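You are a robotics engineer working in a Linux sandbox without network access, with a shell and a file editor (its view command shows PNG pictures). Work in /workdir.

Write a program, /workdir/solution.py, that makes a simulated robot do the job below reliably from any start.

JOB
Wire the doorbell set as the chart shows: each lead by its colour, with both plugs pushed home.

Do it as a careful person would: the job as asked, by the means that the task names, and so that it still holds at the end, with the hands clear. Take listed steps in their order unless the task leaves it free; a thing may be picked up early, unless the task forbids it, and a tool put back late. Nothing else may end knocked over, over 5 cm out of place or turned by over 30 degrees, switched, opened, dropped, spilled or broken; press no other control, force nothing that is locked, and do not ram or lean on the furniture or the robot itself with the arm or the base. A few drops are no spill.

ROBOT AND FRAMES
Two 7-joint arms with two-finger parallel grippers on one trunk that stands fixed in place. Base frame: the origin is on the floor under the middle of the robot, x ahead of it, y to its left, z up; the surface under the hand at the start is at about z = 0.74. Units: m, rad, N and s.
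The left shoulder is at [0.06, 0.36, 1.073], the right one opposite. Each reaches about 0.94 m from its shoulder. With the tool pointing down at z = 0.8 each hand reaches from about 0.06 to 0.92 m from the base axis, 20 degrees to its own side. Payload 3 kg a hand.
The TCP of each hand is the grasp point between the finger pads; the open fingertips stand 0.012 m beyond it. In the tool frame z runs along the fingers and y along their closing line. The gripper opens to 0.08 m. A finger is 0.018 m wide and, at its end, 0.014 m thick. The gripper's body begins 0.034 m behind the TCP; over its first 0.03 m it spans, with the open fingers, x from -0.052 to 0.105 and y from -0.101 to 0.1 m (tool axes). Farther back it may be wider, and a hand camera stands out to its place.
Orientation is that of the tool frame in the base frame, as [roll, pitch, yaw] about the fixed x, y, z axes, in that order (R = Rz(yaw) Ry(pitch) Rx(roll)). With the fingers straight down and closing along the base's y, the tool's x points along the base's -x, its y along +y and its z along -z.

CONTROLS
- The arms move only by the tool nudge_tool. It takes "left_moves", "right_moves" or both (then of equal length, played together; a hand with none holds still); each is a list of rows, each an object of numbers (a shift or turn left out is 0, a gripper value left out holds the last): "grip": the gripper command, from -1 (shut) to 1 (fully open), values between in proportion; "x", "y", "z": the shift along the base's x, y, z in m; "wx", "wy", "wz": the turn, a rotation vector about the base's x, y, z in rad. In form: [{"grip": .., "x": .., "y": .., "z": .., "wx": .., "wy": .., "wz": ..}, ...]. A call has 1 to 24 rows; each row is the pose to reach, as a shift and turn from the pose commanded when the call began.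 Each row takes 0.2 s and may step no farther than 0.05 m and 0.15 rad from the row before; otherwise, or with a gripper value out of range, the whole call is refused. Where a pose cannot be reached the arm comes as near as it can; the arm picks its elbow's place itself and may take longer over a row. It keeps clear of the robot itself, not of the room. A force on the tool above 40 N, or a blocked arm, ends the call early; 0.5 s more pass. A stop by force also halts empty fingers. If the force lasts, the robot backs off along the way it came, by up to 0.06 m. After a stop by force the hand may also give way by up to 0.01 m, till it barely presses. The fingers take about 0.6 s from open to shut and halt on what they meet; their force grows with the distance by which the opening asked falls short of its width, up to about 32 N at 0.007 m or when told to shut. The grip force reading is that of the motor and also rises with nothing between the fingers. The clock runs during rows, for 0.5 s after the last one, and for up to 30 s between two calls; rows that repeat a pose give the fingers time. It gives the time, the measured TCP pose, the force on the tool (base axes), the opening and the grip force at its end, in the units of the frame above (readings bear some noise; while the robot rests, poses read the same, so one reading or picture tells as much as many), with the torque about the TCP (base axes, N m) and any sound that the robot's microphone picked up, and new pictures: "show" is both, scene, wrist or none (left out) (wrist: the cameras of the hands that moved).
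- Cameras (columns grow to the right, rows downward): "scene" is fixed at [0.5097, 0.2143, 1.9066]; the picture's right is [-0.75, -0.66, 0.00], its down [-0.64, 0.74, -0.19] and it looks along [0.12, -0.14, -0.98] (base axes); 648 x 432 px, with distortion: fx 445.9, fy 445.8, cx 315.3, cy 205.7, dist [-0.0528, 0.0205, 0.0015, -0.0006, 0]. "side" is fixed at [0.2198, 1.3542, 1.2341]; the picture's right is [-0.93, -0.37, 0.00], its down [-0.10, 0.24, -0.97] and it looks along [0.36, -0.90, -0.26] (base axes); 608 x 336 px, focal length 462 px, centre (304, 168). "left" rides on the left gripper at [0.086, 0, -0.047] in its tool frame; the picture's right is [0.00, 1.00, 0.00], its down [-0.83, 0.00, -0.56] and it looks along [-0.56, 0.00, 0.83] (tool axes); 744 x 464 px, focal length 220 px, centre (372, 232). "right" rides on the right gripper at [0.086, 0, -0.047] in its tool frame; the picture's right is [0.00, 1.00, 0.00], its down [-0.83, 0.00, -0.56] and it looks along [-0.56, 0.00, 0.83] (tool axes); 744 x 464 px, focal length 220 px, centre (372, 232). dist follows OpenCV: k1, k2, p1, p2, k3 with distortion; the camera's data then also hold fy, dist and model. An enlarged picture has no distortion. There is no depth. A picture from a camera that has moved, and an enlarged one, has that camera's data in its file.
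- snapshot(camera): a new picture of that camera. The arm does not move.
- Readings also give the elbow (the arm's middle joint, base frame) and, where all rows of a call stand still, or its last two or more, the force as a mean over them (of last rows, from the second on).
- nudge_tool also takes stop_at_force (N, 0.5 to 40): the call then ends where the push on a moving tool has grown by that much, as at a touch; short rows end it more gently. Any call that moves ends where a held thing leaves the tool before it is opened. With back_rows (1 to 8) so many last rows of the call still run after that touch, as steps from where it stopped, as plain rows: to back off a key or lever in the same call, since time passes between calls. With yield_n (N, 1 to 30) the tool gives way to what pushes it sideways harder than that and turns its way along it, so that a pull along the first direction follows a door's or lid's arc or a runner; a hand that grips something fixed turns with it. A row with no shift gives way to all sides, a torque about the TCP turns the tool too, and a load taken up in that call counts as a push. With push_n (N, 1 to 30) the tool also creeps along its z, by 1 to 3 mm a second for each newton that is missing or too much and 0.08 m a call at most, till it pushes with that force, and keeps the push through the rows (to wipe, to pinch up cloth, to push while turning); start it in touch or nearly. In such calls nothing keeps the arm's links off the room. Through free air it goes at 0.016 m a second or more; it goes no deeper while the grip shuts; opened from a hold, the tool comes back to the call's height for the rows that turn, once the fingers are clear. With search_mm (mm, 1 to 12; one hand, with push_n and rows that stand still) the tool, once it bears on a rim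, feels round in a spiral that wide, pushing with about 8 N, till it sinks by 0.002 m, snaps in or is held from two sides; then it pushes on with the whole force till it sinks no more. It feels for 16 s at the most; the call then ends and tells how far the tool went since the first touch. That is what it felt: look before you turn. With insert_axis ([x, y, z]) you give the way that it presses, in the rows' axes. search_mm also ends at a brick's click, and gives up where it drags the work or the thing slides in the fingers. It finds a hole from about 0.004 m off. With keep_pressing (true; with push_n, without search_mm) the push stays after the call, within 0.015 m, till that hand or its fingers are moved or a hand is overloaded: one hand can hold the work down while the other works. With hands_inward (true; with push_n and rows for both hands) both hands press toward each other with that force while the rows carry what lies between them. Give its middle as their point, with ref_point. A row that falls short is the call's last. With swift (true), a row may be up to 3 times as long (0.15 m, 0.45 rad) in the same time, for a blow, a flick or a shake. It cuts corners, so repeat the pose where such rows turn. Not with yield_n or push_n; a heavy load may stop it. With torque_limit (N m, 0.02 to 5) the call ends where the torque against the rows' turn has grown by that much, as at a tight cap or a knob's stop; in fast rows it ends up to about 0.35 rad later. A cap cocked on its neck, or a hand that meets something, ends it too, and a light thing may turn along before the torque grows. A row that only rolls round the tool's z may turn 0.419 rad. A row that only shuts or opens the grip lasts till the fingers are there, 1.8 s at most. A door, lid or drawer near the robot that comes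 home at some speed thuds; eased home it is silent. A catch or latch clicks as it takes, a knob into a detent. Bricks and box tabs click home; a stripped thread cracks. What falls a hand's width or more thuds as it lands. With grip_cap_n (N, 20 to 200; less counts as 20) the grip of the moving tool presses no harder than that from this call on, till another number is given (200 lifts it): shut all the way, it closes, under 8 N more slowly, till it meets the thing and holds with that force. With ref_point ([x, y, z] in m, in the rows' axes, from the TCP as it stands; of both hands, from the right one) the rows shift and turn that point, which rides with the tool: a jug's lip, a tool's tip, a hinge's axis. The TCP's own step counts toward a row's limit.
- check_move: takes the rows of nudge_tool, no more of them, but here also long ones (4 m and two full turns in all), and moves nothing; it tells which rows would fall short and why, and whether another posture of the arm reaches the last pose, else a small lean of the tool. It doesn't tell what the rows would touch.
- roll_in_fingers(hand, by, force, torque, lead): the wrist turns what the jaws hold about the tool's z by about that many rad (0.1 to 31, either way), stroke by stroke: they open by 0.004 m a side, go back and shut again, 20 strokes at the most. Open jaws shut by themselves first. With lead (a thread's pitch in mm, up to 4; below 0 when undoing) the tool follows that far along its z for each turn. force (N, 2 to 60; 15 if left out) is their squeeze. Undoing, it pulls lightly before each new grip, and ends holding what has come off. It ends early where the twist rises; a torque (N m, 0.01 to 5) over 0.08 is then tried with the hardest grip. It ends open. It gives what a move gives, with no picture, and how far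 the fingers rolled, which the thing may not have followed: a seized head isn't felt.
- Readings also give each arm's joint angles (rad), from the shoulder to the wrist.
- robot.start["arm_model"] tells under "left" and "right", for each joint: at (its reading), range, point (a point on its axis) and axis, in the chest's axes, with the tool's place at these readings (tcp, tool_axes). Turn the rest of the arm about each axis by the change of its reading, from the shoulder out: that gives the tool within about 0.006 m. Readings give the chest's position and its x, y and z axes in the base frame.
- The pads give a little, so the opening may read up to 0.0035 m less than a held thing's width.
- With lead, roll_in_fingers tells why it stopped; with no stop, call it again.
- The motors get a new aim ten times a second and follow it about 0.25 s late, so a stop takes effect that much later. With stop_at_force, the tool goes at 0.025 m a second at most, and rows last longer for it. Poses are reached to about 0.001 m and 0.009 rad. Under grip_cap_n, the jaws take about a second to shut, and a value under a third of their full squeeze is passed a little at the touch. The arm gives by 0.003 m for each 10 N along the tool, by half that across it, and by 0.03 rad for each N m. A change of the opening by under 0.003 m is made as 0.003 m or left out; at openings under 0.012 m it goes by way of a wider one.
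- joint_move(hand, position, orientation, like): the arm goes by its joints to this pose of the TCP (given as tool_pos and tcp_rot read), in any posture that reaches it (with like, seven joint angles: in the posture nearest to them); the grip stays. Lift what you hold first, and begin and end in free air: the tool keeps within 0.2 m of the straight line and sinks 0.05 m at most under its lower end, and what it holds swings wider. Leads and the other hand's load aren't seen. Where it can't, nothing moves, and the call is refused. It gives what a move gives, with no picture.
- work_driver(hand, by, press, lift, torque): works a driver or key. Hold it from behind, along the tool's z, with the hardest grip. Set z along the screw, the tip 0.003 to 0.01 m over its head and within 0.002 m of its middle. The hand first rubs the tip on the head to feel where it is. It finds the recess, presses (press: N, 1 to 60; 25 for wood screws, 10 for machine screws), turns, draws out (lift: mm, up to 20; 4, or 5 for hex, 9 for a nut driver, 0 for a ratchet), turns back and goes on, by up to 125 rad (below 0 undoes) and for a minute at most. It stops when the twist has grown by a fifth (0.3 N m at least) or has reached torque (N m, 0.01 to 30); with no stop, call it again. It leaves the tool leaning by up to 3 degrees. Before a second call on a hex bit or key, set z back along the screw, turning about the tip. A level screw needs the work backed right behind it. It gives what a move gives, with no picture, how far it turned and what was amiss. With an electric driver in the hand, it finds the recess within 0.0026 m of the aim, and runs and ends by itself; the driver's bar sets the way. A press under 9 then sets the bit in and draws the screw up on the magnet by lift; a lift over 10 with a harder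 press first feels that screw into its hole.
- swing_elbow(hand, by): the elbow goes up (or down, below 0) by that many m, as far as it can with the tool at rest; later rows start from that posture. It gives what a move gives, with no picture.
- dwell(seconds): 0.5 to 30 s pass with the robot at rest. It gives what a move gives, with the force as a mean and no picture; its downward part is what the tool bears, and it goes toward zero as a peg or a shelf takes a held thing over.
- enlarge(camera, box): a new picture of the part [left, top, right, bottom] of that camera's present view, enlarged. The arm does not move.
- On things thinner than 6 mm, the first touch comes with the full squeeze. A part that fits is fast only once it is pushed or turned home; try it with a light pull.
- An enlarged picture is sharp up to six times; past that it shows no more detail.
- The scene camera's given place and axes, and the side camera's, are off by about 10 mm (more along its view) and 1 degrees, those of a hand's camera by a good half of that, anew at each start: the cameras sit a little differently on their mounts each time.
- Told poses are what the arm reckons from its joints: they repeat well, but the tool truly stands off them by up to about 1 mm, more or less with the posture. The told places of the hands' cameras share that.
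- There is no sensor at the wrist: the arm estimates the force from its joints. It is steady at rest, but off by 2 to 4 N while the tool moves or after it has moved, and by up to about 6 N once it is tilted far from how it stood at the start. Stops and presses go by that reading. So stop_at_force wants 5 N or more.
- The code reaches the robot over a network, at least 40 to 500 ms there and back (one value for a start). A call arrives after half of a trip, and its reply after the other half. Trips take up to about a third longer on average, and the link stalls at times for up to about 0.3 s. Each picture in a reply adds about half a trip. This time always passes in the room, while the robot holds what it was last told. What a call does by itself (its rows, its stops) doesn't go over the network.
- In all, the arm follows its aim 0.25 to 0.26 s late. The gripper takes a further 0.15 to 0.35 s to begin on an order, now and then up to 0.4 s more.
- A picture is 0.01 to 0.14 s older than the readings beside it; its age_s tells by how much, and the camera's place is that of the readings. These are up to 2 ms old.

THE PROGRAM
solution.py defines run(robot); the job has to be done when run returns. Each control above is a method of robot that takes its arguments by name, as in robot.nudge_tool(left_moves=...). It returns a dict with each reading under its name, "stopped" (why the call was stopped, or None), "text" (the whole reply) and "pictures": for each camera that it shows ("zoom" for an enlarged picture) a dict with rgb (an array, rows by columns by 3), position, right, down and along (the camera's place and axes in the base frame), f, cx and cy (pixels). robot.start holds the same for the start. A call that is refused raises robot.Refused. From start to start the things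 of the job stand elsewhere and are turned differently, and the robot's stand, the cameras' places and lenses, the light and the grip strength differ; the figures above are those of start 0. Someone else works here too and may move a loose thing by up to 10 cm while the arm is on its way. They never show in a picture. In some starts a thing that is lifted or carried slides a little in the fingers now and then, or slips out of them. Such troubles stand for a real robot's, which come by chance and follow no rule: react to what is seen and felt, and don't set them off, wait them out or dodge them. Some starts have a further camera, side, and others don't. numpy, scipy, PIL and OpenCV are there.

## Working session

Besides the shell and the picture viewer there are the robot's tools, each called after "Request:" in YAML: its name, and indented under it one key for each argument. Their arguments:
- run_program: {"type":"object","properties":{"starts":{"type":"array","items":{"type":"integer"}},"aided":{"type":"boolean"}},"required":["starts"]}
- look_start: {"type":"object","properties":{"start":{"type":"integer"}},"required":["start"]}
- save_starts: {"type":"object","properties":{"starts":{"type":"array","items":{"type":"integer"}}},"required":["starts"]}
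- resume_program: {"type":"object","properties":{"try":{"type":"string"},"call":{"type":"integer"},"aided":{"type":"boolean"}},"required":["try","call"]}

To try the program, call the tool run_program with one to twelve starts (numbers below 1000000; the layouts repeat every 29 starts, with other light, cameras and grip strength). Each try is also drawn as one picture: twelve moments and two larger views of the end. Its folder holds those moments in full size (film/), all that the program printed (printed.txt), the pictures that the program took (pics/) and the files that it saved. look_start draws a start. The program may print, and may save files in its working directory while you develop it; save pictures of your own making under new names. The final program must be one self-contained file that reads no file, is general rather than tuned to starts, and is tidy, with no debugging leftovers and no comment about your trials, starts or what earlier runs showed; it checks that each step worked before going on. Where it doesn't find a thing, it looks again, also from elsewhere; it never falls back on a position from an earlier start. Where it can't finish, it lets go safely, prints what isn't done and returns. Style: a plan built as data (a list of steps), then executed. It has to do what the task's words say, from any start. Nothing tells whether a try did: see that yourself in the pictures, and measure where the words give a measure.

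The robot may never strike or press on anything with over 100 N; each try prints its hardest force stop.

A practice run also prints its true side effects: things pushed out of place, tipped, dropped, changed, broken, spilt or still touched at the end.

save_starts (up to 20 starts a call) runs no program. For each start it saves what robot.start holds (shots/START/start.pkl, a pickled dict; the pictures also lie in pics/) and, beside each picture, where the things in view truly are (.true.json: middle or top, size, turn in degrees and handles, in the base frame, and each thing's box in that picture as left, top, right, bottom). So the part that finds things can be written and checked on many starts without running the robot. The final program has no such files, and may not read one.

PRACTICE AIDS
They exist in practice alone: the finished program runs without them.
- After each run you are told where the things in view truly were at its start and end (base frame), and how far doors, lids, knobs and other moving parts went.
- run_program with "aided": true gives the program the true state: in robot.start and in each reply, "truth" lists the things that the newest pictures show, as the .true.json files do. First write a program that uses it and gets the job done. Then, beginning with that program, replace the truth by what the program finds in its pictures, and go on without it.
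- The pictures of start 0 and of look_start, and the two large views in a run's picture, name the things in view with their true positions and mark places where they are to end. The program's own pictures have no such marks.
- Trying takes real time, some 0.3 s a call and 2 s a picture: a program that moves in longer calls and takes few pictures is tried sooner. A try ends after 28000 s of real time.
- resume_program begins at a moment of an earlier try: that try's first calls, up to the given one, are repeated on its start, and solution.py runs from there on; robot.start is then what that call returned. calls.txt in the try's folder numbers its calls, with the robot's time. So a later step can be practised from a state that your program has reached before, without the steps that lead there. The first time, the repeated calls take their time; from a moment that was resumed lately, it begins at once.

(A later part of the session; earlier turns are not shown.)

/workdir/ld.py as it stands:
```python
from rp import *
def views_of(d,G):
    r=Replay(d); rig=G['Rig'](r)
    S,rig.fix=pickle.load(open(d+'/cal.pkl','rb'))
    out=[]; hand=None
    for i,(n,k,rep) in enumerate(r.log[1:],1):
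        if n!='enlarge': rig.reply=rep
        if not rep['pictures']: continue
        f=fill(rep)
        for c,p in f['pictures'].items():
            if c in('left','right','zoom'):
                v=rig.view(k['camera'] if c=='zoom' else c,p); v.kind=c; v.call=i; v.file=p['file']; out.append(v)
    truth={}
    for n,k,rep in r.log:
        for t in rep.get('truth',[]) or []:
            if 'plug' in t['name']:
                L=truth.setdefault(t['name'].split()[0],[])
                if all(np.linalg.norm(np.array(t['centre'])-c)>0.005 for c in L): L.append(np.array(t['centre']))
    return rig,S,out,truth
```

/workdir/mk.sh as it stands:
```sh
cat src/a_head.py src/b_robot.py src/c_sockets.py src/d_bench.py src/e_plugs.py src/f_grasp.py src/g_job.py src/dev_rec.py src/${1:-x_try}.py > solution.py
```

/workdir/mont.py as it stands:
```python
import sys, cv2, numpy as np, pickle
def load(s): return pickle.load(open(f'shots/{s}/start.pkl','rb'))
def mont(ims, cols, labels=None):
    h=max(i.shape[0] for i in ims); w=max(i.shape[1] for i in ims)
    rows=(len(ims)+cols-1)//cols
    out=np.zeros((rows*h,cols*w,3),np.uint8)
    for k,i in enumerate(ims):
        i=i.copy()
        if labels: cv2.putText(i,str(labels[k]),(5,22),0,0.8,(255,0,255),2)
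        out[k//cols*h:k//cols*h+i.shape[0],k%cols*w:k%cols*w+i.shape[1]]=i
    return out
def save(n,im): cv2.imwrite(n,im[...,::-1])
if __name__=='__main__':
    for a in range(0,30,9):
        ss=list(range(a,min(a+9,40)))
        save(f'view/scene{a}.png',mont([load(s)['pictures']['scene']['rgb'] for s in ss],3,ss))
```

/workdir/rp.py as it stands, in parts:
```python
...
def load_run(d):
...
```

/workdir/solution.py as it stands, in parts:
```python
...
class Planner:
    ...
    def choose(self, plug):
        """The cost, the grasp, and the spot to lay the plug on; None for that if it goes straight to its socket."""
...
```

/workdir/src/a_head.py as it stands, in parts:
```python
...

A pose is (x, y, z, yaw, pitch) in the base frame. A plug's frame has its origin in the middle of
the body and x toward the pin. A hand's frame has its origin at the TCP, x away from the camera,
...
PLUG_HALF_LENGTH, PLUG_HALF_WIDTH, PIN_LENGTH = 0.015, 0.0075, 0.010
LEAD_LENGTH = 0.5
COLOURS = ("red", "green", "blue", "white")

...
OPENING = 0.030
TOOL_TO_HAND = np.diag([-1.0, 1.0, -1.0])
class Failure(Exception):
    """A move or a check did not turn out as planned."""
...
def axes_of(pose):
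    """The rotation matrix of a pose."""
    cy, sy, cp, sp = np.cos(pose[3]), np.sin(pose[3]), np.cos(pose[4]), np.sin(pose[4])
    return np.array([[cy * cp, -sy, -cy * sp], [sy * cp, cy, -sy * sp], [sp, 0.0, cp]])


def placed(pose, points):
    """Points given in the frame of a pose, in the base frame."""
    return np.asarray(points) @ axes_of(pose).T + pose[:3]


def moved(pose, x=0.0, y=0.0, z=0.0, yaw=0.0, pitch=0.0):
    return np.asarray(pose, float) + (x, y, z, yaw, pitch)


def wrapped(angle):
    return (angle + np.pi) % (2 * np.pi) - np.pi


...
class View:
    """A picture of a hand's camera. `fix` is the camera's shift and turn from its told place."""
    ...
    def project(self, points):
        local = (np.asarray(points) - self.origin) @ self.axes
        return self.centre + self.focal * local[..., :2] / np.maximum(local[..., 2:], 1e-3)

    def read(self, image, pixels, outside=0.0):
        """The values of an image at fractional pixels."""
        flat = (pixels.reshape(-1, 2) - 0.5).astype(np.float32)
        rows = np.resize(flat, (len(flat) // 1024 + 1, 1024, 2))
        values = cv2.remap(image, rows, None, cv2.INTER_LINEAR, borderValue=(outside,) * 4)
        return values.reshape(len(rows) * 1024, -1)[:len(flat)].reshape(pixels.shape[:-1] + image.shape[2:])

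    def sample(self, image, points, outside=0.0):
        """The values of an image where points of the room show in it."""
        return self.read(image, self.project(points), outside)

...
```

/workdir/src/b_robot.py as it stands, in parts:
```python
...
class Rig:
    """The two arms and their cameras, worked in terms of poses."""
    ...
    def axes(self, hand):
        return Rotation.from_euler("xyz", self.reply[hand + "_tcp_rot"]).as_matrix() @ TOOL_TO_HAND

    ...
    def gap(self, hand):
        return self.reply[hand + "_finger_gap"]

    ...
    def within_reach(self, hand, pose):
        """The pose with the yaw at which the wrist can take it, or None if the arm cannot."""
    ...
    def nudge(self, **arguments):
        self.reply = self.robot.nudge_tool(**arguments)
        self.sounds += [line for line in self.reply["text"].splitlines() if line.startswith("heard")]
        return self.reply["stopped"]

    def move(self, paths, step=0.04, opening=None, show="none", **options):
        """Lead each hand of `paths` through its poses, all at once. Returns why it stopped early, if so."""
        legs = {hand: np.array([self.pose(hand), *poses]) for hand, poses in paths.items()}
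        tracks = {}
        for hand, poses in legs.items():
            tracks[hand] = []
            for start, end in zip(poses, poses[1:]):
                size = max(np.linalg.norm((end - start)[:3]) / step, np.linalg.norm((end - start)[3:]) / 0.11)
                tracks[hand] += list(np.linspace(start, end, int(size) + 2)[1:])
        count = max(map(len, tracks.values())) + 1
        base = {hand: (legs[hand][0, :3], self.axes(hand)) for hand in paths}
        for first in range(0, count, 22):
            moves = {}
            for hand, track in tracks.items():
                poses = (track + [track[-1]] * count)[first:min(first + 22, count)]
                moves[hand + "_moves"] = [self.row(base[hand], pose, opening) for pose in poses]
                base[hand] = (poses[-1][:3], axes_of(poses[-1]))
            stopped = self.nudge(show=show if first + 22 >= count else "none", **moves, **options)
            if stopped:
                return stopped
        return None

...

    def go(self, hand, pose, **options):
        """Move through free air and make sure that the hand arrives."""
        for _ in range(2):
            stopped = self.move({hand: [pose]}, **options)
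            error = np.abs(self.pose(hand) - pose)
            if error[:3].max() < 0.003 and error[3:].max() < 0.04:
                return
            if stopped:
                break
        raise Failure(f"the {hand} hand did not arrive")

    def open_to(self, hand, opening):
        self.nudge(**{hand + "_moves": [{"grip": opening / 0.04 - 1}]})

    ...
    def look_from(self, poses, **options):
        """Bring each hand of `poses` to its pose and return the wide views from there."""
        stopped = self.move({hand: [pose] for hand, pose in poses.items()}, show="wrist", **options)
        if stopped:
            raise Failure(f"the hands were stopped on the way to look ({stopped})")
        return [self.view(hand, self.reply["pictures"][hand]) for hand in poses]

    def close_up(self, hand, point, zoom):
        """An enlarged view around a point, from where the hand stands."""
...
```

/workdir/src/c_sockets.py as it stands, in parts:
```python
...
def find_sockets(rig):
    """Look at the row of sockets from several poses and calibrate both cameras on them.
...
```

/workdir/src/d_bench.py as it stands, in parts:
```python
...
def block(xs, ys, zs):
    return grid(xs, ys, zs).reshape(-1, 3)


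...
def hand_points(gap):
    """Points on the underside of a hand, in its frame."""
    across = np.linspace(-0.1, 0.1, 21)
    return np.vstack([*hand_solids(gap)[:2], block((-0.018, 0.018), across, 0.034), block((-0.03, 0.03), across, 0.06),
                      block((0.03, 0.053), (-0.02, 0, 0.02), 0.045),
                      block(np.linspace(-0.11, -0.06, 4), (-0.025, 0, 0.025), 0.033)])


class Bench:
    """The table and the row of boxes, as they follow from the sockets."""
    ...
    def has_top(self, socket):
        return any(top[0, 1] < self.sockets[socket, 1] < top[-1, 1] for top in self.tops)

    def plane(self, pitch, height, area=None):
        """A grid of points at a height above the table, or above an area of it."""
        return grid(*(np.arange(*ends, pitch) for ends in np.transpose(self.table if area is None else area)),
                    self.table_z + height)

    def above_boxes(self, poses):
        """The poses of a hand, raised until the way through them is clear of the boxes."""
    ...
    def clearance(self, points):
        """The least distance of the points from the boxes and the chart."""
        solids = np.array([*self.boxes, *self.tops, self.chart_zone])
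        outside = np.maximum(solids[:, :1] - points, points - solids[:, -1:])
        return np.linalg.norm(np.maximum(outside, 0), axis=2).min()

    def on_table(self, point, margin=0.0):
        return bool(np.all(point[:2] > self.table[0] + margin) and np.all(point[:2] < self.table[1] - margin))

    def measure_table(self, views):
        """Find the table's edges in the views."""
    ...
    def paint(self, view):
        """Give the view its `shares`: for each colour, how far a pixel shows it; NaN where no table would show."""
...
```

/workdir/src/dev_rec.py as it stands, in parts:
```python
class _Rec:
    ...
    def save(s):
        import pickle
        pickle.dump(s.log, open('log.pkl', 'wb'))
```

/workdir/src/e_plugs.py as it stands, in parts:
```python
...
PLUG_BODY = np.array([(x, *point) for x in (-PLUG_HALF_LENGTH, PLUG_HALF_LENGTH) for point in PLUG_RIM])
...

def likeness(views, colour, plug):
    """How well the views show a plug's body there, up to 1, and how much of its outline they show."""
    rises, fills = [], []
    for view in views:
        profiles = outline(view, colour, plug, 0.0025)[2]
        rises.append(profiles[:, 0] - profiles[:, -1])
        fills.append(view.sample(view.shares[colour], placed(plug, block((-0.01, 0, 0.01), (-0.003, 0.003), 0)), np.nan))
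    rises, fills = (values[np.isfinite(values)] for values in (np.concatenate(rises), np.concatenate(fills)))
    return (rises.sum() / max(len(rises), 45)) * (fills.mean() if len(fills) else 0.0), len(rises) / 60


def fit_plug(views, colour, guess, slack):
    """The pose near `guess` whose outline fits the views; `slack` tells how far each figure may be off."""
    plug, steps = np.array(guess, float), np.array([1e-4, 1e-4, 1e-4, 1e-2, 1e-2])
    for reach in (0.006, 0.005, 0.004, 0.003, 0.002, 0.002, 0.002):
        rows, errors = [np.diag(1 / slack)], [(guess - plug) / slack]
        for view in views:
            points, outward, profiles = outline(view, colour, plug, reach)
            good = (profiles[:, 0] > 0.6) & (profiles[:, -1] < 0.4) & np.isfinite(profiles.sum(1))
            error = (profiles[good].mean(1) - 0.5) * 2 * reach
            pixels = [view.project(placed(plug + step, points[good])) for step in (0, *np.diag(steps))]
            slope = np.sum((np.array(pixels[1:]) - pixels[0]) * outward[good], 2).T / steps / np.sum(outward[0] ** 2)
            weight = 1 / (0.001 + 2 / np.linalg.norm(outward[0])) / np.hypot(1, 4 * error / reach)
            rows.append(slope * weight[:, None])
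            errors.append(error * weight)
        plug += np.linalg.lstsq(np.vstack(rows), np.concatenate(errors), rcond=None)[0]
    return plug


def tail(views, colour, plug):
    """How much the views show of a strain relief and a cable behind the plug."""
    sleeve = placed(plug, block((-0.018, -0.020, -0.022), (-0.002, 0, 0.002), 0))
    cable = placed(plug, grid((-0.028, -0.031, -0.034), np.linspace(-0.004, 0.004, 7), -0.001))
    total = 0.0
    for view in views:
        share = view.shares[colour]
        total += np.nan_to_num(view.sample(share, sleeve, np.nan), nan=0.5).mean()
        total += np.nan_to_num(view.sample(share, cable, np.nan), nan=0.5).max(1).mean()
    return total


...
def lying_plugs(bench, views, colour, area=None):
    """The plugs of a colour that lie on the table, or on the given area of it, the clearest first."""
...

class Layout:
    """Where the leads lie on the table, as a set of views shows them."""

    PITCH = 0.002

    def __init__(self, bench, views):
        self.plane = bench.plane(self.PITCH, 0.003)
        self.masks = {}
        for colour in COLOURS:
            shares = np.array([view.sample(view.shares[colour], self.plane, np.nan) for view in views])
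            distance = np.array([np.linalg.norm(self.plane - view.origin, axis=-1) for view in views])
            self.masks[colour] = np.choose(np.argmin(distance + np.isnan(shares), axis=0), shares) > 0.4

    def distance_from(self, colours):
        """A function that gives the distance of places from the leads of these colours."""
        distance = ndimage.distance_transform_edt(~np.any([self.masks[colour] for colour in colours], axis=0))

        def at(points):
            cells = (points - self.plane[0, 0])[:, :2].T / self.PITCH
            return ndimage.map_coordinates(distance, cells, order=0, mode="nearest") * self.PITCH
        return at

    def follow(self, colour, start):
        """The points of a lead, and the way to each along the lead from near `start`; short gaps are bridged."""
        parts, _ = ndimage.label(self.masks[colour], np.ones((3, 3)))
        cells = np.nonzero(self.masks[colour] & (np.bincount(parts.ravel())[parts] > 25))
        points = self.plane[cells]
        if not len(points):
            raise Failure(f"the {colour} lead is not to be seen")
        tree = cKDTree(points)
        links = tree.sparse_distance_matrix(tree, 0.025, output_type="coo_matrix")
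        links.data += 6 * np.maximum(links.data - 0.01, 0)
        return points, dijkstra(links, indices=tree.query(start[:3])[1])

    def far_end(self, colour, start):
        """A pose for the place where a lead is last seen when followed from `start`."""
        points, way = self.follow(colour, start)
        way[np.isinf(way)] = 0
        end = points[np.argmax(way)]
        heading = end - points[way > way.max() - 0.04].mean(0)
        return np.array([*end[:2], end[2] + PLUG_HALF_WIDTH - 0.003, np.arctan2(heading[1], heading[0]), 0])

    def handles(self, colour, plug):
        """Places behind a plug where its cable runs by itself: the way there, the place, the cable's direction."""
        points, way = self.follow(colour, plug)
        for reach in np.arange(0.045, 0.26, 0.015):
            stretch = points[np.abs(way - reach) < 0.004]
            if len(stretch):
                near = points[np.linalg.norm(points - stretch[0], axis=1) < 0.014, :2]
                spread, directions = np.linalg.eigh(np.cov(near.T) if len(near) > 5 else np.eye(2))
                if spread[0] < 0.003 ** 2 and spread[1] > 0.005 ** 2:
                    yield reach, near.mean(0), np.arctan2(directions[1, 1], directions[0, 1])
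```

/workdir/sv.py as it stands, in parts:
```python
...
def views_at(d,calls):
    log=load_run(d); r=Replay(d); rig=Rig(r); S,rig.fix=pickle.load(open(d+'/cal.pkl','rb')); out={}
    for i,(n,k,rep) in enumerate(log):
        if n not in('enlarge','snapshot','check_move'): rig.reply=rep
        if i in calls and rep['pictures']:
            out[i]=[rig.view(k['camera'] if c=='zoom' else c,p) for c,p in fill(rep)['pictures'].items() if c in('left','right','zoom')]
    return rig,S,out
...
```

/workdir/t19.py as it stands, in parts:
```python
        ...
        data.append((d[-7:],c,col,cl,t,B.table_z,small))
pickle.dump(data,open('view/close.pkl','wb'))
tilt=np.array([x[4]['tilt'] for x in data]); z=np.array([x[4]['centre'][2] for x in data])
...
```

```bash
cd /workdir && cat > t20.py <<'E'
from sv import *
np.set_printoptions(precision=1, suppress=True, linewidth=200)
data=pickle.load(open('view/close.pkl','rb'))
def body(roll):
    c,s=np.cos(roll),np.sin(roll)
    return PLUG_BODY@np.array([[1,0,0],[0,c,s],[0,-s,c]])
def outline(view, colour, plug, reach):
    B=body(plug[5])
    pixels = view.project(placed(plug, B))
    hull = cv2.convexHull(pixels.astype(np.float32), returnPoints=False).ravel()
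    hull = np.append(hull, hull[0])
    edges = np.diff(pixels[hull], axis=0)
    lengths = np.linalg.norm(edges, axis=1) + 1e-9
    way = np.append(0, np.cumsum(lengths))
    stations = (np.arange(60) + 0.5) / 60 * way[-1]
    points = np.column_stack([np.interp(stations, way, column) for column in PLUG_BODY[hull].T])
    scale = view.focal / max((plug[:3] - view.origin) @ view.axes[:, 2], 0.02)
    outward = (edges[:, ::-1] * (1, -1) * scale / lengths[:, None])[np.searchsorted(way, stations) - 1]
    across = view.project(pl(plug, points))[:, None] + outward[:, None] * np.linspace(-reach, reach, 21)[:, None]
    return points, outward, view.read(view.shares[colour], across, np.nan)
def pl(plug,pts):
    c,s=np.cos(plug[5]),np.sin(plug[5])
    return placed(plug,pts@np.array([[1,0,0],[0,c,s],[0,-s,c]]))
def fit(views, colour, guess, slack):
    plug, steps = np.array(guess, float), np.array([1e-4, 1e-4, 1e-4, 1e-2, 1e-2,1e-2])
    for reach in (0.006, 0.005, 0.004, 0.003, 0.002, 0.002, 0.002,0.002):
        rows, errors = [np.diag(1 / slack)], [(guess - plug) / slack]; E=[]
        for view in views:
            points, outward, profiles = outline(view, colour, plug, reach)
            good = (profiles[:, 0] > 0.6) & (profiles[:, -1] < 0.4) & np.isfinite(profiles.sum(1))
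            error = (profiles[good].mean(1) - 0.5) * 2 * reach
            pixels = [view.project(pl(plug + step, points[good])) for step in (0, *np.diag(steps))]
            slope = np.sum((np.array(pixels[1:]) - pixels[0]) * outward[good], 2).T / steps / np.sum(outward[0] ** 2)
            weight = 1 / (0.001 + 2 / np.linalg.norm(outward[0])) / np.hypot(1, 4 * error / reach)
            rows.append(slope * weight[:, None]); errors.append(error * weight); E+=list(np.minimum(np.abs(error),0.001))+[0.001]*int((~good).sum())
        plug += np.linalg.lstsq(np.vstack(rows), np.concatenate(errors), rcond=None)[0]
    return plug,np.mean(E)
R=[]
for d,c,col,cl,t,tz,small in data:
    vs=[]
    for s in small:
        v=View.__new__(View); v.__dict__.update(s); v.shares={col:s['shares'][col].astype(np.float32)}; vs.append(v)
    g=np.array([*cl[:2],tz+0.0075,cl[3],0])
    p,e=min((fit(vs,col,np.append(g,r),np.array([0.01,0.01,0.006,0.5,0.2,0.5])) for r in (0,0.4,0.8,-0.4)),key=lambda o:o[1])
    q,e2=min((fit(vs,col,np.append(g,r),np.array([0.01,0.01,1e-5,0.5,1e-4,0.5])) for r in (0,0.4,0.8,-0.4)),key=lambda o:o[1])
    A=axes_of(g)
    R.append([t['tilt']-90,(t['centre'][2]-0.7475)*1e3,np.degrees(cl[4]),(cl[2]-tz-0.0075)*1e3,np.degrees(p[4]),(p[2]-tz-0.0075)*1e3,np.degrees(p[5]),*((p[:3]-t['centre'])@A*1e3)[:2],*((q[:3]-t['centre'])@A*1e3)[:2],e*1e3*10,e2*1e3*10,COLOURS.index(col)])
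R=np.array(R); flat=np.abs(R[:,0])<2
print('tilt z | old pitch z | new pitch z roll | err along, across | flat err | e e2')
print(R[flat].mean(0));print(R[flat].std(0));print(np.abs(R[flat]).max(0))
for k in range(4): print(COLOURS[k],R[flat&(R[:,-1]==k)].mean(0),R[flat&(R[:,-1]==k)].std(0)[4:6])
print(R[np.abs(R[:,0])>3])
E
python3 t20.py
```

```text
tilt z | old pitch z | new pitch z roll | err along, across | flat err | e e2
[-0.  -0.1 -1.2 -0.2 -0.5 -0.3  5.4  0.4 -0.   0.5  0.   3.3  3.6  1.5]
[ 0.3  0.7  2.8  1.5  2.2  1.  20.6  1.4  1.1  1.1  1.   1.   1.   1.1]
[ 1.   4.5  9.3  4.9  8.2  4.3 88.4  5.1  4.3  4.6  3.9  7.5  7.6  3. ]
red [ 0.  -0.2 -2.1 -0.  -1.5 -0.2  5.8  0.9  0.2  0.7  0.2  3.   3.3  0. ] [1.5 0.6]
green [-0.  -0.3 -0.8 -1.1 -0.5 -1.1  4.6  0.4 -0.3  0.3 -0.1  3.5  4.1  1. ] [2.8 0.9]
blue [-0.1 -0.1 -0.6 -0.2 -0.3 -0.2  5.   0.5  0.   0.7 -0.   3.   3.3  2. ] [2.2 1. ]
white [-0.1 -0.  -1.5  0.6  0.4  0.   6.2 -0.1  0.   0.2 -0.   3.6  3.8  3. ] [1.8 1. ]
[[ -4.    1.5   1.3   0.9   2.6   1.2   2.5  -0.5  -2.1  -0.9  -2.    3.2   3.7   2. ]
 [ -4.    1.5  -9.9   2.9  -8.7   2.1   6.9   3.2   0.7   4.    0.6   2.7   3.6   2. ]
 [ -8.    2.5   0.3   5.6  -2.3   2.7  13.6   1.1  -0.5   2.7  -0.6   4.3   4.6   3. ]
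 [ -7.    2.5  -1.8   5.6  -2.9   2.4  17.    1.1  -0.8   2.6  -0.8   3.2   3.7   3. ]
 [-11.    5.5  -9.2   4.6 -10.9   4.6   2.8   1.5  -0.2   2.2  -2.9   3.5   6.6   3. ]
 [ -9.    2.5   0.1   3.3   0.    2.9   4.6   0.3  -0.5  -0.3  -0.3   3.5   4.    2. ]
 [-14.    3.5  -9.2   0.9 -10.2   1.5  -4.5   2.3  -1.7   2.2  -1.8   4.6   5.4   0. ]
 [-23.    6.5 -16.8   3.9 -17.5   5.8 -47.6   0.2  -1.5   1.6  -3.6   4.6   6.3   1. ]
 [-10.    2.5  -2.8   0.9  -4.    0.7  -4.2  -1.6  -1.1  -2.1  -1.1   2.2   2.8   1. ]
 [ -6.    1.5  -8.3  -0.1  -8.    0.4  -3.9   1.4   1.3   0.6   1.7   2.8   4.    2. ]
 [ -6.    1.5  -0.8  -2.1  -2.   -1.1  -8.6   1.7   0.7   1.6   0.9   5.3   5.4   3. ]
 [ -6.    1.5  -1.   -1.1  -1.7  -0.2  46.3   1.6   1.    1.7   1.1   5.1   5.2   3. ]
 [ -6.    1.5  -8.2   0.9  -7.3   0.8  -8.4   1.1   2.    1.1   2.    2.    3.3   3. ]
 [ -4.    1.5  -1.1  -0.2  -0.9  -0.2  -0.3  -0.4  -1.6  -0.3  -1.7   2.4   2.5   2. ]
 [ -4.    1.5  -4.4  -0.2  -2.9   1.4  28.9   0.4   1.3   0.8   3.3   2.7   4.2   1. ]
 [ -8.    2.5  -9.5   0.9  -9.6   1.5   0.7   0.4   0.8   0.5   1.1   4.    4.7   0. ]
 [ -5.    1.5  -6.7   1.9  -6.5   2.1  10.8  -0.5  -0.1   0.1   1.3   3.8   5.    3. ]
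 [ 10.    2.5   7.    3.6   7.5   3.1  -2.6   0.3  -2.1   2.8  -1.8   5.    6.3   3. ]
 [ -4.    1.5  -6.5   1.8  -4.5   1.3 -13.2  -0.1   0.    0.5  -0.1   4.2   4.6   0. ]]
```

```bash
cd /workdir && rm view/close.pkl && cat > t21.py <<'E'
from sv import *
ims=[];labs=[]
for s in (1,3,7,16,29+3,29+7):
    for c in ('scene','side'):
        f=glob.glob(f'shots/{s}/pics/*{c}.png')
        if f: ims.append(cv2.resize(cv2.imread(f[0])[...,::-1],(486,300))); labs.append(f'{s} {c}')
save('view/a.png',mont(ims,3,labs))
E
python3 t21.py
```

```text
(no output)
```

View /workdir/view/a.png

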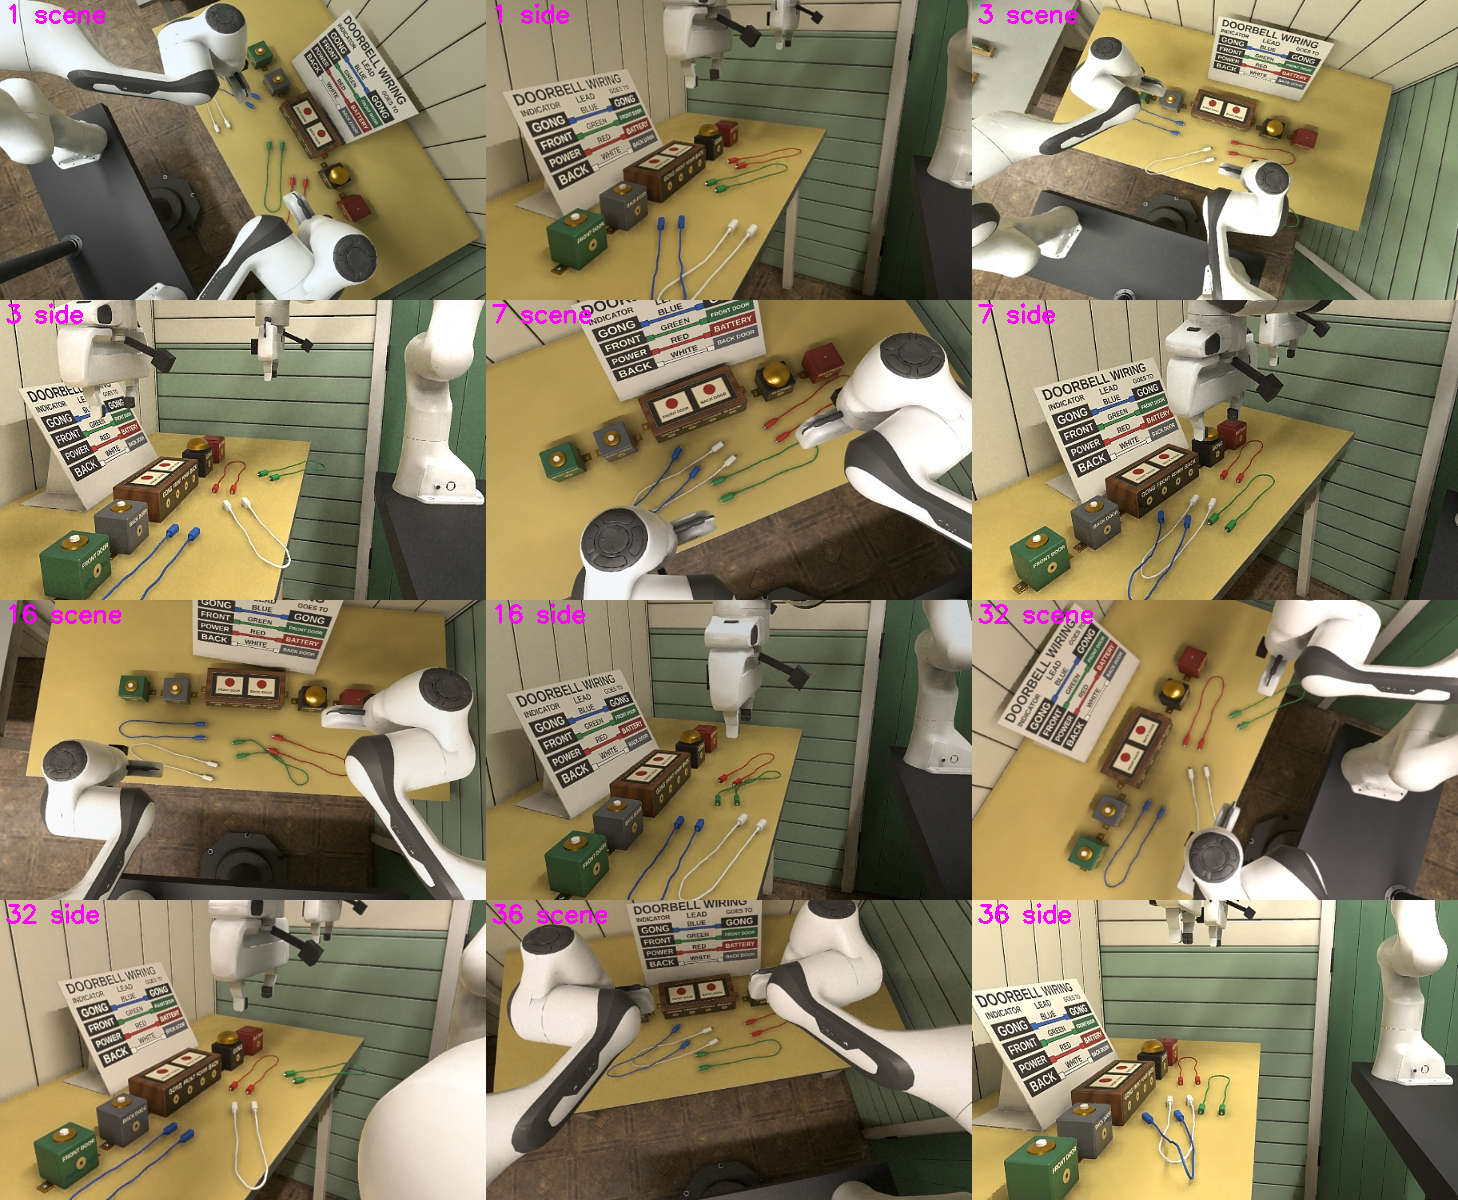

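```bash
cd /workdir && cp -r src src_v1 && python3 - <<'E'
import re
def sub(f,a,b):
    s=open(f).read(); assert s.count(a)==1,(f,a,s.count(a)); open(f,'w').write(s.replace(a,b))
f='src/a_head.py'
sub(f,'''    return np.array([[cy * cp, -sy, -cy * sp], [sy * cp, cy, -sy * sp], [sp, 0.0, cp]])
''','''    axes = np.array([[cy * cp, -sy, -cy * sp], [sy * cp, cy, -sy * sp], [sp, 0.0, cp]])
    if len(pose) == 5:
        return axes
    return axes @ np.array([[1, 0, 0], [0, np.cos(pose[5]), -np.sin(pose[5])], [0, np.sin(pose[5]), np.cos(pose[5])]])
''')
sub(f,'A pose is (x, y, z, yaw, pitch) in the base frame. A plug','A pose is (x, y, z, yaw, pitch) in the base frame, with a roll appended where it matters. A plug')
sub(f,'LEAD_LENGTH = 0.5\n','LEAD_LENGTH, FOLDED_LENGTH = 0.55, 0.265\n')
f='src/b_robot.py'
sub(f,'''        self.reply = self.robot.nudge_tool(**arguments)
''','''        try:
            self.reply = self.robot.nudge_tool(**arguments)
        except self.robot.Refused as refusal:
            raise Failure(f"a move was refused ({refusal})") from refusal
''')
sub(f,'''        legs = {hand: np.array([self.pose(hand), *poses]) for hand, poses in paths.items()}
''','''        legs = {hand: np.array([[*self.pose(hand), np.arctan2(*self.axes(hand)[2, 1:])], *([*pose, 0] for pose in poses)])
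                for hand, poses in paths.items()}
''')
sub(f,'''    def go(self, hand, pose, **options):
        """Move through free air and make sure that the hand arrives."""
        for _ in range(2):
            stopped = self.move({hand: [pose]}, **options)
            error = np.abs(self.pose(hand) - pose)
            if error[:3].max() < 0.003 and error[3:].max() < 0.04:
                return
            if stopped:
                break
        raise Failure(f"the {hand} hand did not arrive")
''','''    def is_at(self, hand, pose, slack=1):
        return bool(np.all(np.abs(self.pose(hand) - pose) < slack * np.array([0.003, 0.003, 0.003, 0.04, 0.04])))

    def go(self, hand, pose, **options):
        """Move through free air and make sure that the hand arrives."""
        for _ in range(2):
            stopped = self.move({hand: [pose]}, **options)
            if self.is_at(hand, pose):
                return
            if stopped:
                break
        raise Failure(f"the {hand} hand did not arrive")

    def unwind(self, hand, pose):
        """Bring an arm that is stuck at the ends of its joints to a high pose, in the posture it started in."""
        orientation = Rotation.from_matrix(axes_of(pose) @ TOOL_TO_HAND).as_euler("xyz")
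        try:
            self.reply = self.robot.joint_move(hand=hand, position=[*map(float, pose[:3])], orientation=orientation.tolist(),
                                               like=list(self.robot.start[hand + "_joint angles"]))
        except self.robot.Refused as refusal:
            raise Failure(f"the {hand} arm is stuck ({refusal})") from refusal
''')
f='src/e_plugs.py'
sub(f,'''def likeness(views, colour, plug):''','''def likeness(views, colour, plug, reach=0.0025):''')
sub(f,'''outline(view, colour, plug, 0.0025)[2]''','''outline(view, colour, plug, reach)[2]''')
sub(f,'''np.array([1e-4, 1e-4, 1e-4, 1e-2, 1e-2])''','''np.array([1e-4, 1e-4, 1e-4, 1e-2, 1e-2, 1e-2])[:len(guess)]''')
sub(f,'''def tail(views, colour, plug):''','''def measure_plug(views, colour, guess, slack):
    """As `fit_plug`, but allowing for the roll of the square body, which makes it look larger."""
    fits = [fit_plug(views, colour, np.append(guess, roll), np.append(slack, 0.5)) for roll in (0, 0.4, 0.8, -0.4)]
    return max(fits, key=lambda plug: likeness(views, colour, plug, 0.0006)[0])[:5]


def tail(views, colour, plug):''')
s=open(f).read(); i=s.index('class Layout:')
s=s[:i]+'''class Layout:
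    """Where the leads lie on the table, as a set of views shows them."""

    PITCH = 0.002

    def __init__(self, bench, views):
        self.plane = bench.plane(self.PITCH, 0.003)
        distance = np.array([np.linalg.norm(self.plane - view.origin, axis=-1) for view in views])
        self.masks = {}
        for colour in COLOURS:
            shares = np.array([view.sample(view.shares[colour], self.plane, np.nan) for view in views])
            mask = np.choose(np.argmin(distance + np.isnan(shares), axis=0), shares) > 0.4
            parts, _ = ndimage.label(mask, np.ones((3, 3)))
            self.masks[colour] = mask & (np.bincount(parts.ravel())[parts] > 15)

    def points(self, colour):
        if not self.masks[colour].any():
            raise Failure(f"the {colour} lead is not to be seen")
        return self.plane[self.masks[colour]]

    def pose(self, point, yaw):
        return np.array([*point[:2], self.plane[0, 0, 2] - 0.003 + PLUG_HALF_WIDTH, yaw, 0])

    def distance_from(self, colours):
        """A function that gives the distance of places from the leads of these colours."""
        distance = ndimage.distance_transform_edt(~np.any([self.masks[colour] for colour in colours], axis=0))

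        def at(points):
            cells = (points - self.plane[0, 0])[:, :2].T / self.PITCH
            return ndimage.map_coordinates(distance, cells, order=0, mode="nearest") * self.PITCH
        return at

    def ways(self, colour, starts):
        """For each start, the way from there to each point of a lead, along the lead; short gaps are bridged."""
        tree = cKDTree(self.points(colour))
        links = tree.sparse_distance_matrix(tree, 0.025, output_type="coo_matrix")
        links.data += 6 * np.maximum(links.data - 0.01, 0)
        distances, nearest = tree.query(np.array(starts)[:, :3])
        return dijkstra(links, indices=nearest) + distances[:, None]

    def thickest(self, colour):
        """The place where a lead looks thickest, as it does at a plug."""
        thickness = ndimage.distance_transform_edt(self.masks[colour])[self.masks[colour]]
        return self.pose(self.points(colour)[np.argmax(thickness)], 0)

    def far_end(self, colour, start):
        """A pose for the place where a lead is last seen when followed from `start`."""
        points, way = self.points(colour), self.ways(colour, [start])[0]
        way[np.isinf(way)] = 0
        end = points[np.argmax(way)]
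        heading = end - points[way > way.max() - 0.04].mean(0)
        return self.pose(end, np.arctan2(heading[1], heading[0]))

    def handles(self, colour, ends):
        """Places where a cable runs by itself: a pose along the cable, and the ways to there from the ends."""
        points, ways = self.points(colour), self.ways(colour, ends)
        tree = cKDTree(points)
        for index in np.unique(np.round(points[:, :2] / 0.012), axis=0, return_index=True)[1]:
            near = points[tree.query_ball_point(points[index], 0.014), :2]
            spread, directions = np.linalg.eigh(np.cov(near.T) if len(near) > 5 else np.eye(2))
            if spread[0] < 0.003 ** 2 and spread[1] > 0.006 ** 2 and ways[:, index].min() > 0.045:
                yield self.pose(near.mean(0), np.arctan2(directions[1, 1], directions[0, 1])), ways[:, index]


'''
open(f,'w').write(s)
E
cat > src/f_grasp.py <<'E'
# ---------------------------------------------------------------- planning grasps

#        the width held, the opening beforehand, the least and most gap of a good hold, the tips' height
WAYS = {"sides": (0.015, 0.030, 0.0115, 0.0165, 0.0043),
        "ends": (0.030, 0.045, 0.0100, 0.0400, 0.0100),
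        "cable": (0.006, 0.028, 0.0012, 0.0045, 0.0003)}
FOLDED_LEAD = block(np.linspace(-FOLDED_LENGTH, 0.025, 16), (-0.025, 0.025), 0)


class Grasp:
    """A way to hold a lying thing: `place` and `turn` are those of the fingertips in the thing's frame."""

    def __init__(self, hand, way, place, turn, tilt, cost=0.0):
        self.hand, self.way, self.place, self.turn, self.tilt, self.cost = hand, way, place, turn, tilt, cost
        self.width, self.opening, self.least_gap, self.most_gap, self.tip_height = WAYS[way]

    def pose_at(self, thing):
        """The hand's pose when it holds the thing in this way."""
        pose = np.array([0, 0, 0, thing[3] + self.turn, self.tilt + thing[4] * np.cos(self.turn)])
        lowest = 0.012 * np.cos(self.tilt) + (0.004 if self.way == "ends" else 0.009) * abs(np.sin(self.tilt))
        corner = np.sign(self.tilt) * 0.012 * max(abs(self.tilt) - 0.25, 0)
        pose[:3] = placed(thing, (*self.place, self.tip_height + lowest - PLUG_HALF_WIDTH))
        pose[:2] -= (axes_of(pose) @ (-corner, 0, -0.008))[:2]
        return pose

    def footprints(self, thing):
        """Points under the open fingertips and on their way as they close."""
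        across = np.linspace(self.width / 2 + 0.005, self.opening / 2 + 0.014, 5)
        return placed(self.pose_at(thing), block((-0.009, -0.003, 0.003, 0.009), np.append(across, -across), -0.012))


def plug_grasps(hand):
    """The grasps that serve to lay a plug elsewhere."""
    for turn, tilt, along in itertools.product((0, np.pi), (0.2, 0.0, -0.2, 0.35), (0, -0.008, 0.008)):
        yield Grasp(hand, "sides", (along, 0), turn, tilt, abs(tilt - 0.1) + 40 * abs(along))
    for side, skew, tilt in itertools.product((-1, 1), (0, -0.2, 0.2, -0.4, 0.4), (0.0, 0.15, 0.3, 0.45)):
        yield Grasp(hand, "ends", (0, 0), side * np.pi / 2 + skew, tilt, 1 + 2 * tilt + 4 * abs(skew))


def cable_grasps(hand, thing, handle, cost):
    """The grasps that take a thing by its cable, at a handle."""
    place = (handle - thing)[:2] @ axes_of(thing)[:2, :2]
    for turn, tilt in itertools.product((0, np.pi), (0.0, 0.2, 0.35)):
        yield Grasp(hand, "cable", place, handle[3] + turn - thing[3], tilt, cost + 3 * tilt)


def crowding(points, plugs, room):
    """How deep the points come into the room around the plugs, in m."""
    depth = 0.0
    for plug in plugs:
        local = np.abs((points - plug[:3]) @ axes_of(plug))
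        depth += max(0.0, room - np.linalg.norm(np.maximum(local - (0.022, 0.0075, 0.0075), 0), axis=1).min())
    return depth


def cheapest(options):
    return min(options, key=lambda option: option[0], default=(np.inf, None, None, None))


class Planner:
    """Chooses grasps and places for one lead.

    `plugs` are all plugs that the hand must keep off, and `misses` are the grasps that were tried
    in vain, each with the hand's pose.
    """

    def __init__(self, rig, bench, layout, colour, plugs, misses):
        self.rig, self.bench, self.layout, self.colour, self.plugs, self.misses = rig, bench, layout, colour, plugs, misses
        self.room = layout.distance_from([other for other in COLOURS if other != colour])
        self.room_from_all = layout.distance_from(COLOURS)

    def reaches(self, grasp, thing, height=0.0):
        return self.rig.within_reach(grasp.hand, moved(grasp.pose_at(thing), z=height)) is not None

    def hindrance(self, grasp, thing):
        """The cost of having the hand at the thing; infinite where it cannot be there."""
        if not self.reaches(grasp, thing):
            return np.inf
        points = placed(grasp.pose_at(thing), hand_points(grasp.opening))
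        room = self.bench.clearance(points)
        if room < 0.005:
            return np.inf
        prints = grasp.footprints(thing)
        cost = 100 * max(0.0, 0.012 - room) + 2500 * crowding(np.vstack([points, prints]), self.plugs, 0.003)
        if grasp.way == "cable":
            return cost + 40 * np.mean(self.room_from_all(prints) < 0.001) + 10 * np.mean(self.room(prints) < 0.005)
        covered = self.room(placed(thing, block(np.linspace(-0.015, 0.025, 9), 0, 0))).min() < 0.005
        return cost + 3 * np.mean(self.room(prints) < 0.002) + 5 * covered

    def effort(self, grasp, thing):
        pose = grasp.pose_at(thing)
        again = sum(1 + 2 * (missed.hand == grasp.hand and abs(wrapped(tried[3] - pose[3])) < 0.5)
                    for missed, tried in self.misses if missed.way == grasp.way and np.linalg.norm((tried - pose)[:2]) < 0.03)
        return grasp.cost + again + self.hindrance(grasp, thing)

    def winding(self, grasp, thing, goal):
        """The cost of the wrist's turn between two places."""
        start, end = (self.rig.within_reach(grasp.hand, grasp.pose_at(place)) for place in (thing, goal))
        return np.inf if start is None or end is None else 4.0 * (abs(end[3] - start[3]) > 3.3)

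    # ---- the whole lead

    def berths(self, wanted):
        """Places for the folded lead near the wanted one, each with its cost."""
        for x, y, yaw in block((-0.02, 0, 0.02), (-0.03, 0, 0.03), (-0.15, 0, 0.15)):
            berth = moved(wanted, x, y, yaw=yaw)
            yield self.berth_cost(berth) + 20 * np.hypot(x, y) + 2 * abs(yaw), berth

    def halfway_berths(self, hand):
        """Places for the folded lead from which the other hand can take it on, each with its cost."""
        grasp = Grasp(next(other for other in SIDES if other != hand), "cable", (0, 0), 0, 0)
        for x, y, yaw in block(self.bench.face_x - np.arange(0.14, 0.27, 0.03), np.arange(-0.2, 0.21, 0.05), np.arange(-6, 7) * 0.3):
            fold = self.layout.pose((x, y), yaw)
            if all(self.reaches(grasp, moved(fold, x=0.03, y=-0.03 * SIDES[grasp.hand], yaw=-yaw), z) for z in (0, 0.3)):
                berth = np.append(placed(fold, (FOLDED_LENGTH, 0, 0)), fold[3:])
                yield 6 + self.berth_cost(berth), berth

    def berth_cost(self, berth):
        points = placed(berth, FOLDED_LEAD)
        if not all(self.bench.on_table(point, 0.005) for point in points) or self.bench.clearance(points) < 0.02:
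            return np.inf
        nearness = np.maximum(1 - self.room(points) / 0.035, 0)
        return 4 * nearness.mean() + 2 * nearness[:4].max() + 2 * nearness[-6:].max()

    def haul(self, ends, wanted):
        """How to lift the lead near its middle and lay it in the wanted berth, or halfway there.

        Returns the cost, the grasp, the handle, and the handle's goal with the berth.
        """
        handles = []
        for handle, ways in self.layout.handles(self.colour, ends):
            depth = np.minimum(ways, LEAD_LENGTH - ways)[np.isfinite(ways)]
            handles.append((40 * (LEAD_LENGTH / 2 - (depth.min() if len(depth) else 0)), handle))
        middle = self.layout.points(self.colour).mean(0)
        options = []
        for hand in SIDES:
            grasps = sorted(((self.effort(grasp, handle), grasp, handle) for cost, handle in handles
                             for grasp in cable_grasps(hand, handle, handle, cost)), key=lambda entry: entry[0])
            berths = sorted([*self.berths(wanted), *self.halfway_berths(hand)], key=lambda entry: entry[0])
            for effort, grasp, handle in grasps[:12]:
                side = np.sign((middle - handle[:3]) @ axes_of(handle)[:, 1])
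                for cost, berth in berths:
                    if effort + cost >= cheapest(options)[0]:
                        break
                    goal = np.append(placed(berth, (-FOLDED_LENGTH, 0, 0)), (berth[3] - side * np.pi / 2, 0))
                    if self.reaches(grasp, np.append(berth[:3], goal[3:]), 0.3):
                        options.append((effort + cost + self.hindrance(grasp, goal) + self.winding(grasp, handle, goal) / 4,
                                        grasp, handle, (goal, berth)))
        return cheapest(options)

    # ---- one plug

    def spots(self, plug, socket, anchor):
        """Places to lay the plug, each with a cost: free, well before the boxes, and reached by pulling the lead."""
        bench, trail = self.bench, placed(plug, (-0.12, 0, 0))
        for x, y, turn in block(bench.face_x - np.arange(0.11, 0.22, 0.02), bench.middle_y + np.arange(-0.45, 0.46, 0.025),
                                np.linspace(-1.2, 1.2, 7)):
            spot = self.layout.pose((x, y), plug[3] + turn)
            rear, pull, shift = placed(spot, (-0.04, 0, 0)), spot[:2] - trail[:2], np.linalg.norm((spot - plug)[:2])
            if bench.on_table(rear, 0.04) and (anchor is None or np.linalg.norm(rear - anchor[:3]) < 0.36):
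                around = placed(spot, block((-0.04, -0.02, 0, 0.02), (-0.018, 0, 0.018), 0))
                yield (200 * np.maximum(0.02 - self.room(around), 0).mean() + 100 * crowding(around, self.plugs, 0.035)
                       + 2 * shift + 30 * max(0.0, 0.035 - shift) + 2 * abs(y - bench.sockets[socket, 1])
                       + 15 * max(0.0, 0.13 - np.linalg.norm(pull)) + abs(wrapped(spot[3] - np.arctan2(pull[1], pull[0])))
                       + 0.4 * abs(turn)), spot

    def bring(self, plug, socket, anchor, seen):
        """How to get a plug to its socket; `anchor` is the lead's seated plug, if any.

        Returns the cost, the grasp, the plug, and the spot to lay it on first, if it needs one.
        """
        seat = self.bench.seat(socket)
        fitting = [Grasp(hand, "sides", (along, 0), 0, 0.33 if self.bench.has_top(socket) else 0.25, 100 * abs(along + 0.005))
                   for hand in SIDES for along in (-0.005, -0.009)]
        fitting = [grasp for grasp in fitting if self.reaches(grasp, seat)]
        best = cheapest((self.effort(grasp, plug) + self.winding(grasp, plug, seat)
                         + abs(plug[1] - self.rig.shoulder[grasp.hand][1]), grasp, plug, None) for grasp in fitting if seen)
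        if best[0] < 4:
            return best
        grasps = [grasp for hand in SIDES for grasp in plug_grasps(hand) if seen]
        for handle, ways in self.layout.handles(self.colour, [plug] if anchor is None else [plug, anchor]):
            if ways[0] < min(0.2, 1.001 * ways[-1]):
                grasps += [grasp for hand in SIDES for grasp in cable_grasps(hand, plug, handle, 1.5 + 15 * ways[0])]
        shifts = sorted(((self.effort(grasp, plug), grasp) for grasp in grasps), key=lambda entry: entry[0])
        for cost, spot in sorted(self.spots(plug, socket, anchor), key=lambda entry: entry[0]):
            if not shifts or 2 + cost + shifts[0][0] >= best[0]:
                break
            for swing, weight in ((0, 3), (-0.5, 1), (0.5, 1)):
                swung = moved(spot, x=0.005, yaw=swing)
                cost += weight * min(1.5, *(self.hindrance(grasp, swung) + self.winding(grasp, swung, seat) for grasp in fitting[::2]))
            for effort, grasp in shifts[:60]:
                if 2 + cost + effort >= best[0]:
                    break
                slack = 0.36 - np.linalg.norm(grasp.place)
                if anchor is None or np.linalg.norm((grasp.pose_at(spot) - anchor)[:2]) < slack + 0.04:
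                    total = 2 + cost + effort + self.hindrance(grasp, spot) + self.winding(grasp, plug, spot)
                    best = cheapest([best, (total, grasp, plug, spot)])
        return best


E
cat > src/g_job.py <<'E'
# ---------------------------------------------------------------- handling the leads

class Job:
    """What is known of the leads, and the things that the hands do with them."""

    def __init__(self, rig, bench):
        self.rig, self.bench = rig, bench
        self.seated = {}
        self.loose = {}
        self.layout = None
        self.surveyed = None
        self.misses = []
        self.attempt = None

    # ---- looking

    def survey(self):
        """Look at the whole table with both hands and note the loose plugs, unless nothing has been done since."""
        rig, bench = self.rig, self.bench
        if self.surveyed is rig.reply:
            return
        stations = [{hand: np.array([bench.face_x - 0.082, bench.middle_y + side * y, bench.table_z + 0.2, 0, -0.3])
                     for hand, side in SIDES.items()} for y in (0.2, 0.5)]
        for hand, side in SIDES.items():
            if side * (rig.pose(hand)[1] - bench.middle_y) < 0.19:
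                rig.move({hand: [stations[0][hand]]})
        views = rig.look_from(stations[0], opening=OPENING)
        for hand in SIDES:
            if not rig.is_at(hand, stations[0][hand], 4):
                rig.unwind(hand, moved(stations[1][hand], x=-0.15, z=0.12))
                raise Failure(f"the {hand} arm had to be unwound")
        views += rig.look_from(stations[1])
        if self.layout is None:
            bench.measure_table(views)
        self.layout = Layout(bench, [bench.paint(view) for view in views])
        self.loose = {colour: self.loose_in(views, colour) for colour in COLOURS}
        self.surveyed = rig.reply

    def loose_in(self, views, colour, area=None):
        seats = self.seats(colour)
        if len(seats) == 2:
            return []
        plugs = [plug for plug in lying_plugs(self.bench, views, colour, area)
                 if all(np.linalg.norm((plug - seat)[:2]) > 0.015 for seat in seats)]
        return plugs[:2 - len(seats)]

    def seats(self, colour):
        return [self.bench.seat(socket) for socket, held in self.seated.items() if held == colour]

    def planner(self, colour, plug=None):
        plugs = [*itertools.chain(*self.loose.values()), *map(self.bench.seat, self.seated)]
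        return Planner(self.rig, self.bench, self.layout, colour, [other for other in plugs if other is not plug], self.misses)

    def glance(self, grasp, colour, plug):
        """Look at the plug from high above it and a little to one side; returns the view and the plug as it shows."""
        aside = axes_of(plug)[:, 1]
        aside = 0.06 * aside * np.sign(aside @ (self.rig.shoulder[grasp.hand] - plug[:3]))
        self.hover(grasp, moved(plug, *aside), 0.12, min(grasp.tilt, 0))
        view = self.bench.paint(self.rig.close_up(grasp.hand, plug[:3], 2.5))
        near = self.loose_in([view], colour, plug[:2] + [[-0.045], [0.045]])
        if not near:
            raise Failure(f"the {colour} plug does not show where it was")
        return view, min(near, key=lambda seen: np.linalg.norm((seen - plug)[:2]))

    def measure(self, grasp, colour, plug, view):
        """Come down over the plug and measure it from there and from the first view."""
        self.hover(grasp, plug, 0.05, 0.25 if grasp.tilt >= 0 else 0.1)
        views = [view, self.bench.paint(self.rig.close_up(grasp.hand, plug[:3], 2.5))]
        plug = measure_plug(views, colour, plug, np.array([0.01, 0.01, 0.006, 0.5, 0.2]))
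        dev('close', plug, [round(float(likeness([view], colour, plug)[0]), 2) for view in views])
        if min(likeness([view], colour, plug)[0] for view in views) < 0.4:
            raise Failure(f"the {colour} plug was not seen clearly")
        flat = self.layout.pose(plug, plug[3])
        if plug[2] < flat[2] + 0.002 and abs(plug[4]) < 0.11:
            plug = measure_plug(views, colour, flat, np.array([0.01, 0.01, 1e-5, 0.5, 1e-4]))
        return plug

    # ---- grasping

    def reachable(self, hand, pose):
        pose = self.rig.within_reach(hand, pose)
        if pose is None:
            raise Failure(f"the {hand} hand cannot reach there")
        return pose

    def stand_aside(self, hand):
        bench, side = self.bench, SIDES[hand]
        pose = np.array([bench.face_x - 0.3, side * min(0.55, 0.6 + side * bench.middle_y), bench.table_z + 0.31, 0, 0])
        if not self.rig.is_at(hand, pose, 10):
            self.rig.move({hand: [pose]})

    def hover(self, grasp, thing, height, pitch):
        """Bring the other hand out of the way, and the hand over its grasp."""
        self.stand_aside(next(other for other in SIDES if other != grasp.hand))
        pose = self.reachable(grasp.hand, grasp.pose_at(thing))
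        path = self.bench.above_boxes([moved(pose, z=height, pitch=pitch - pose[4])])
        if self.rig.move({grasp.hand: path}, opening=grasp.opening):
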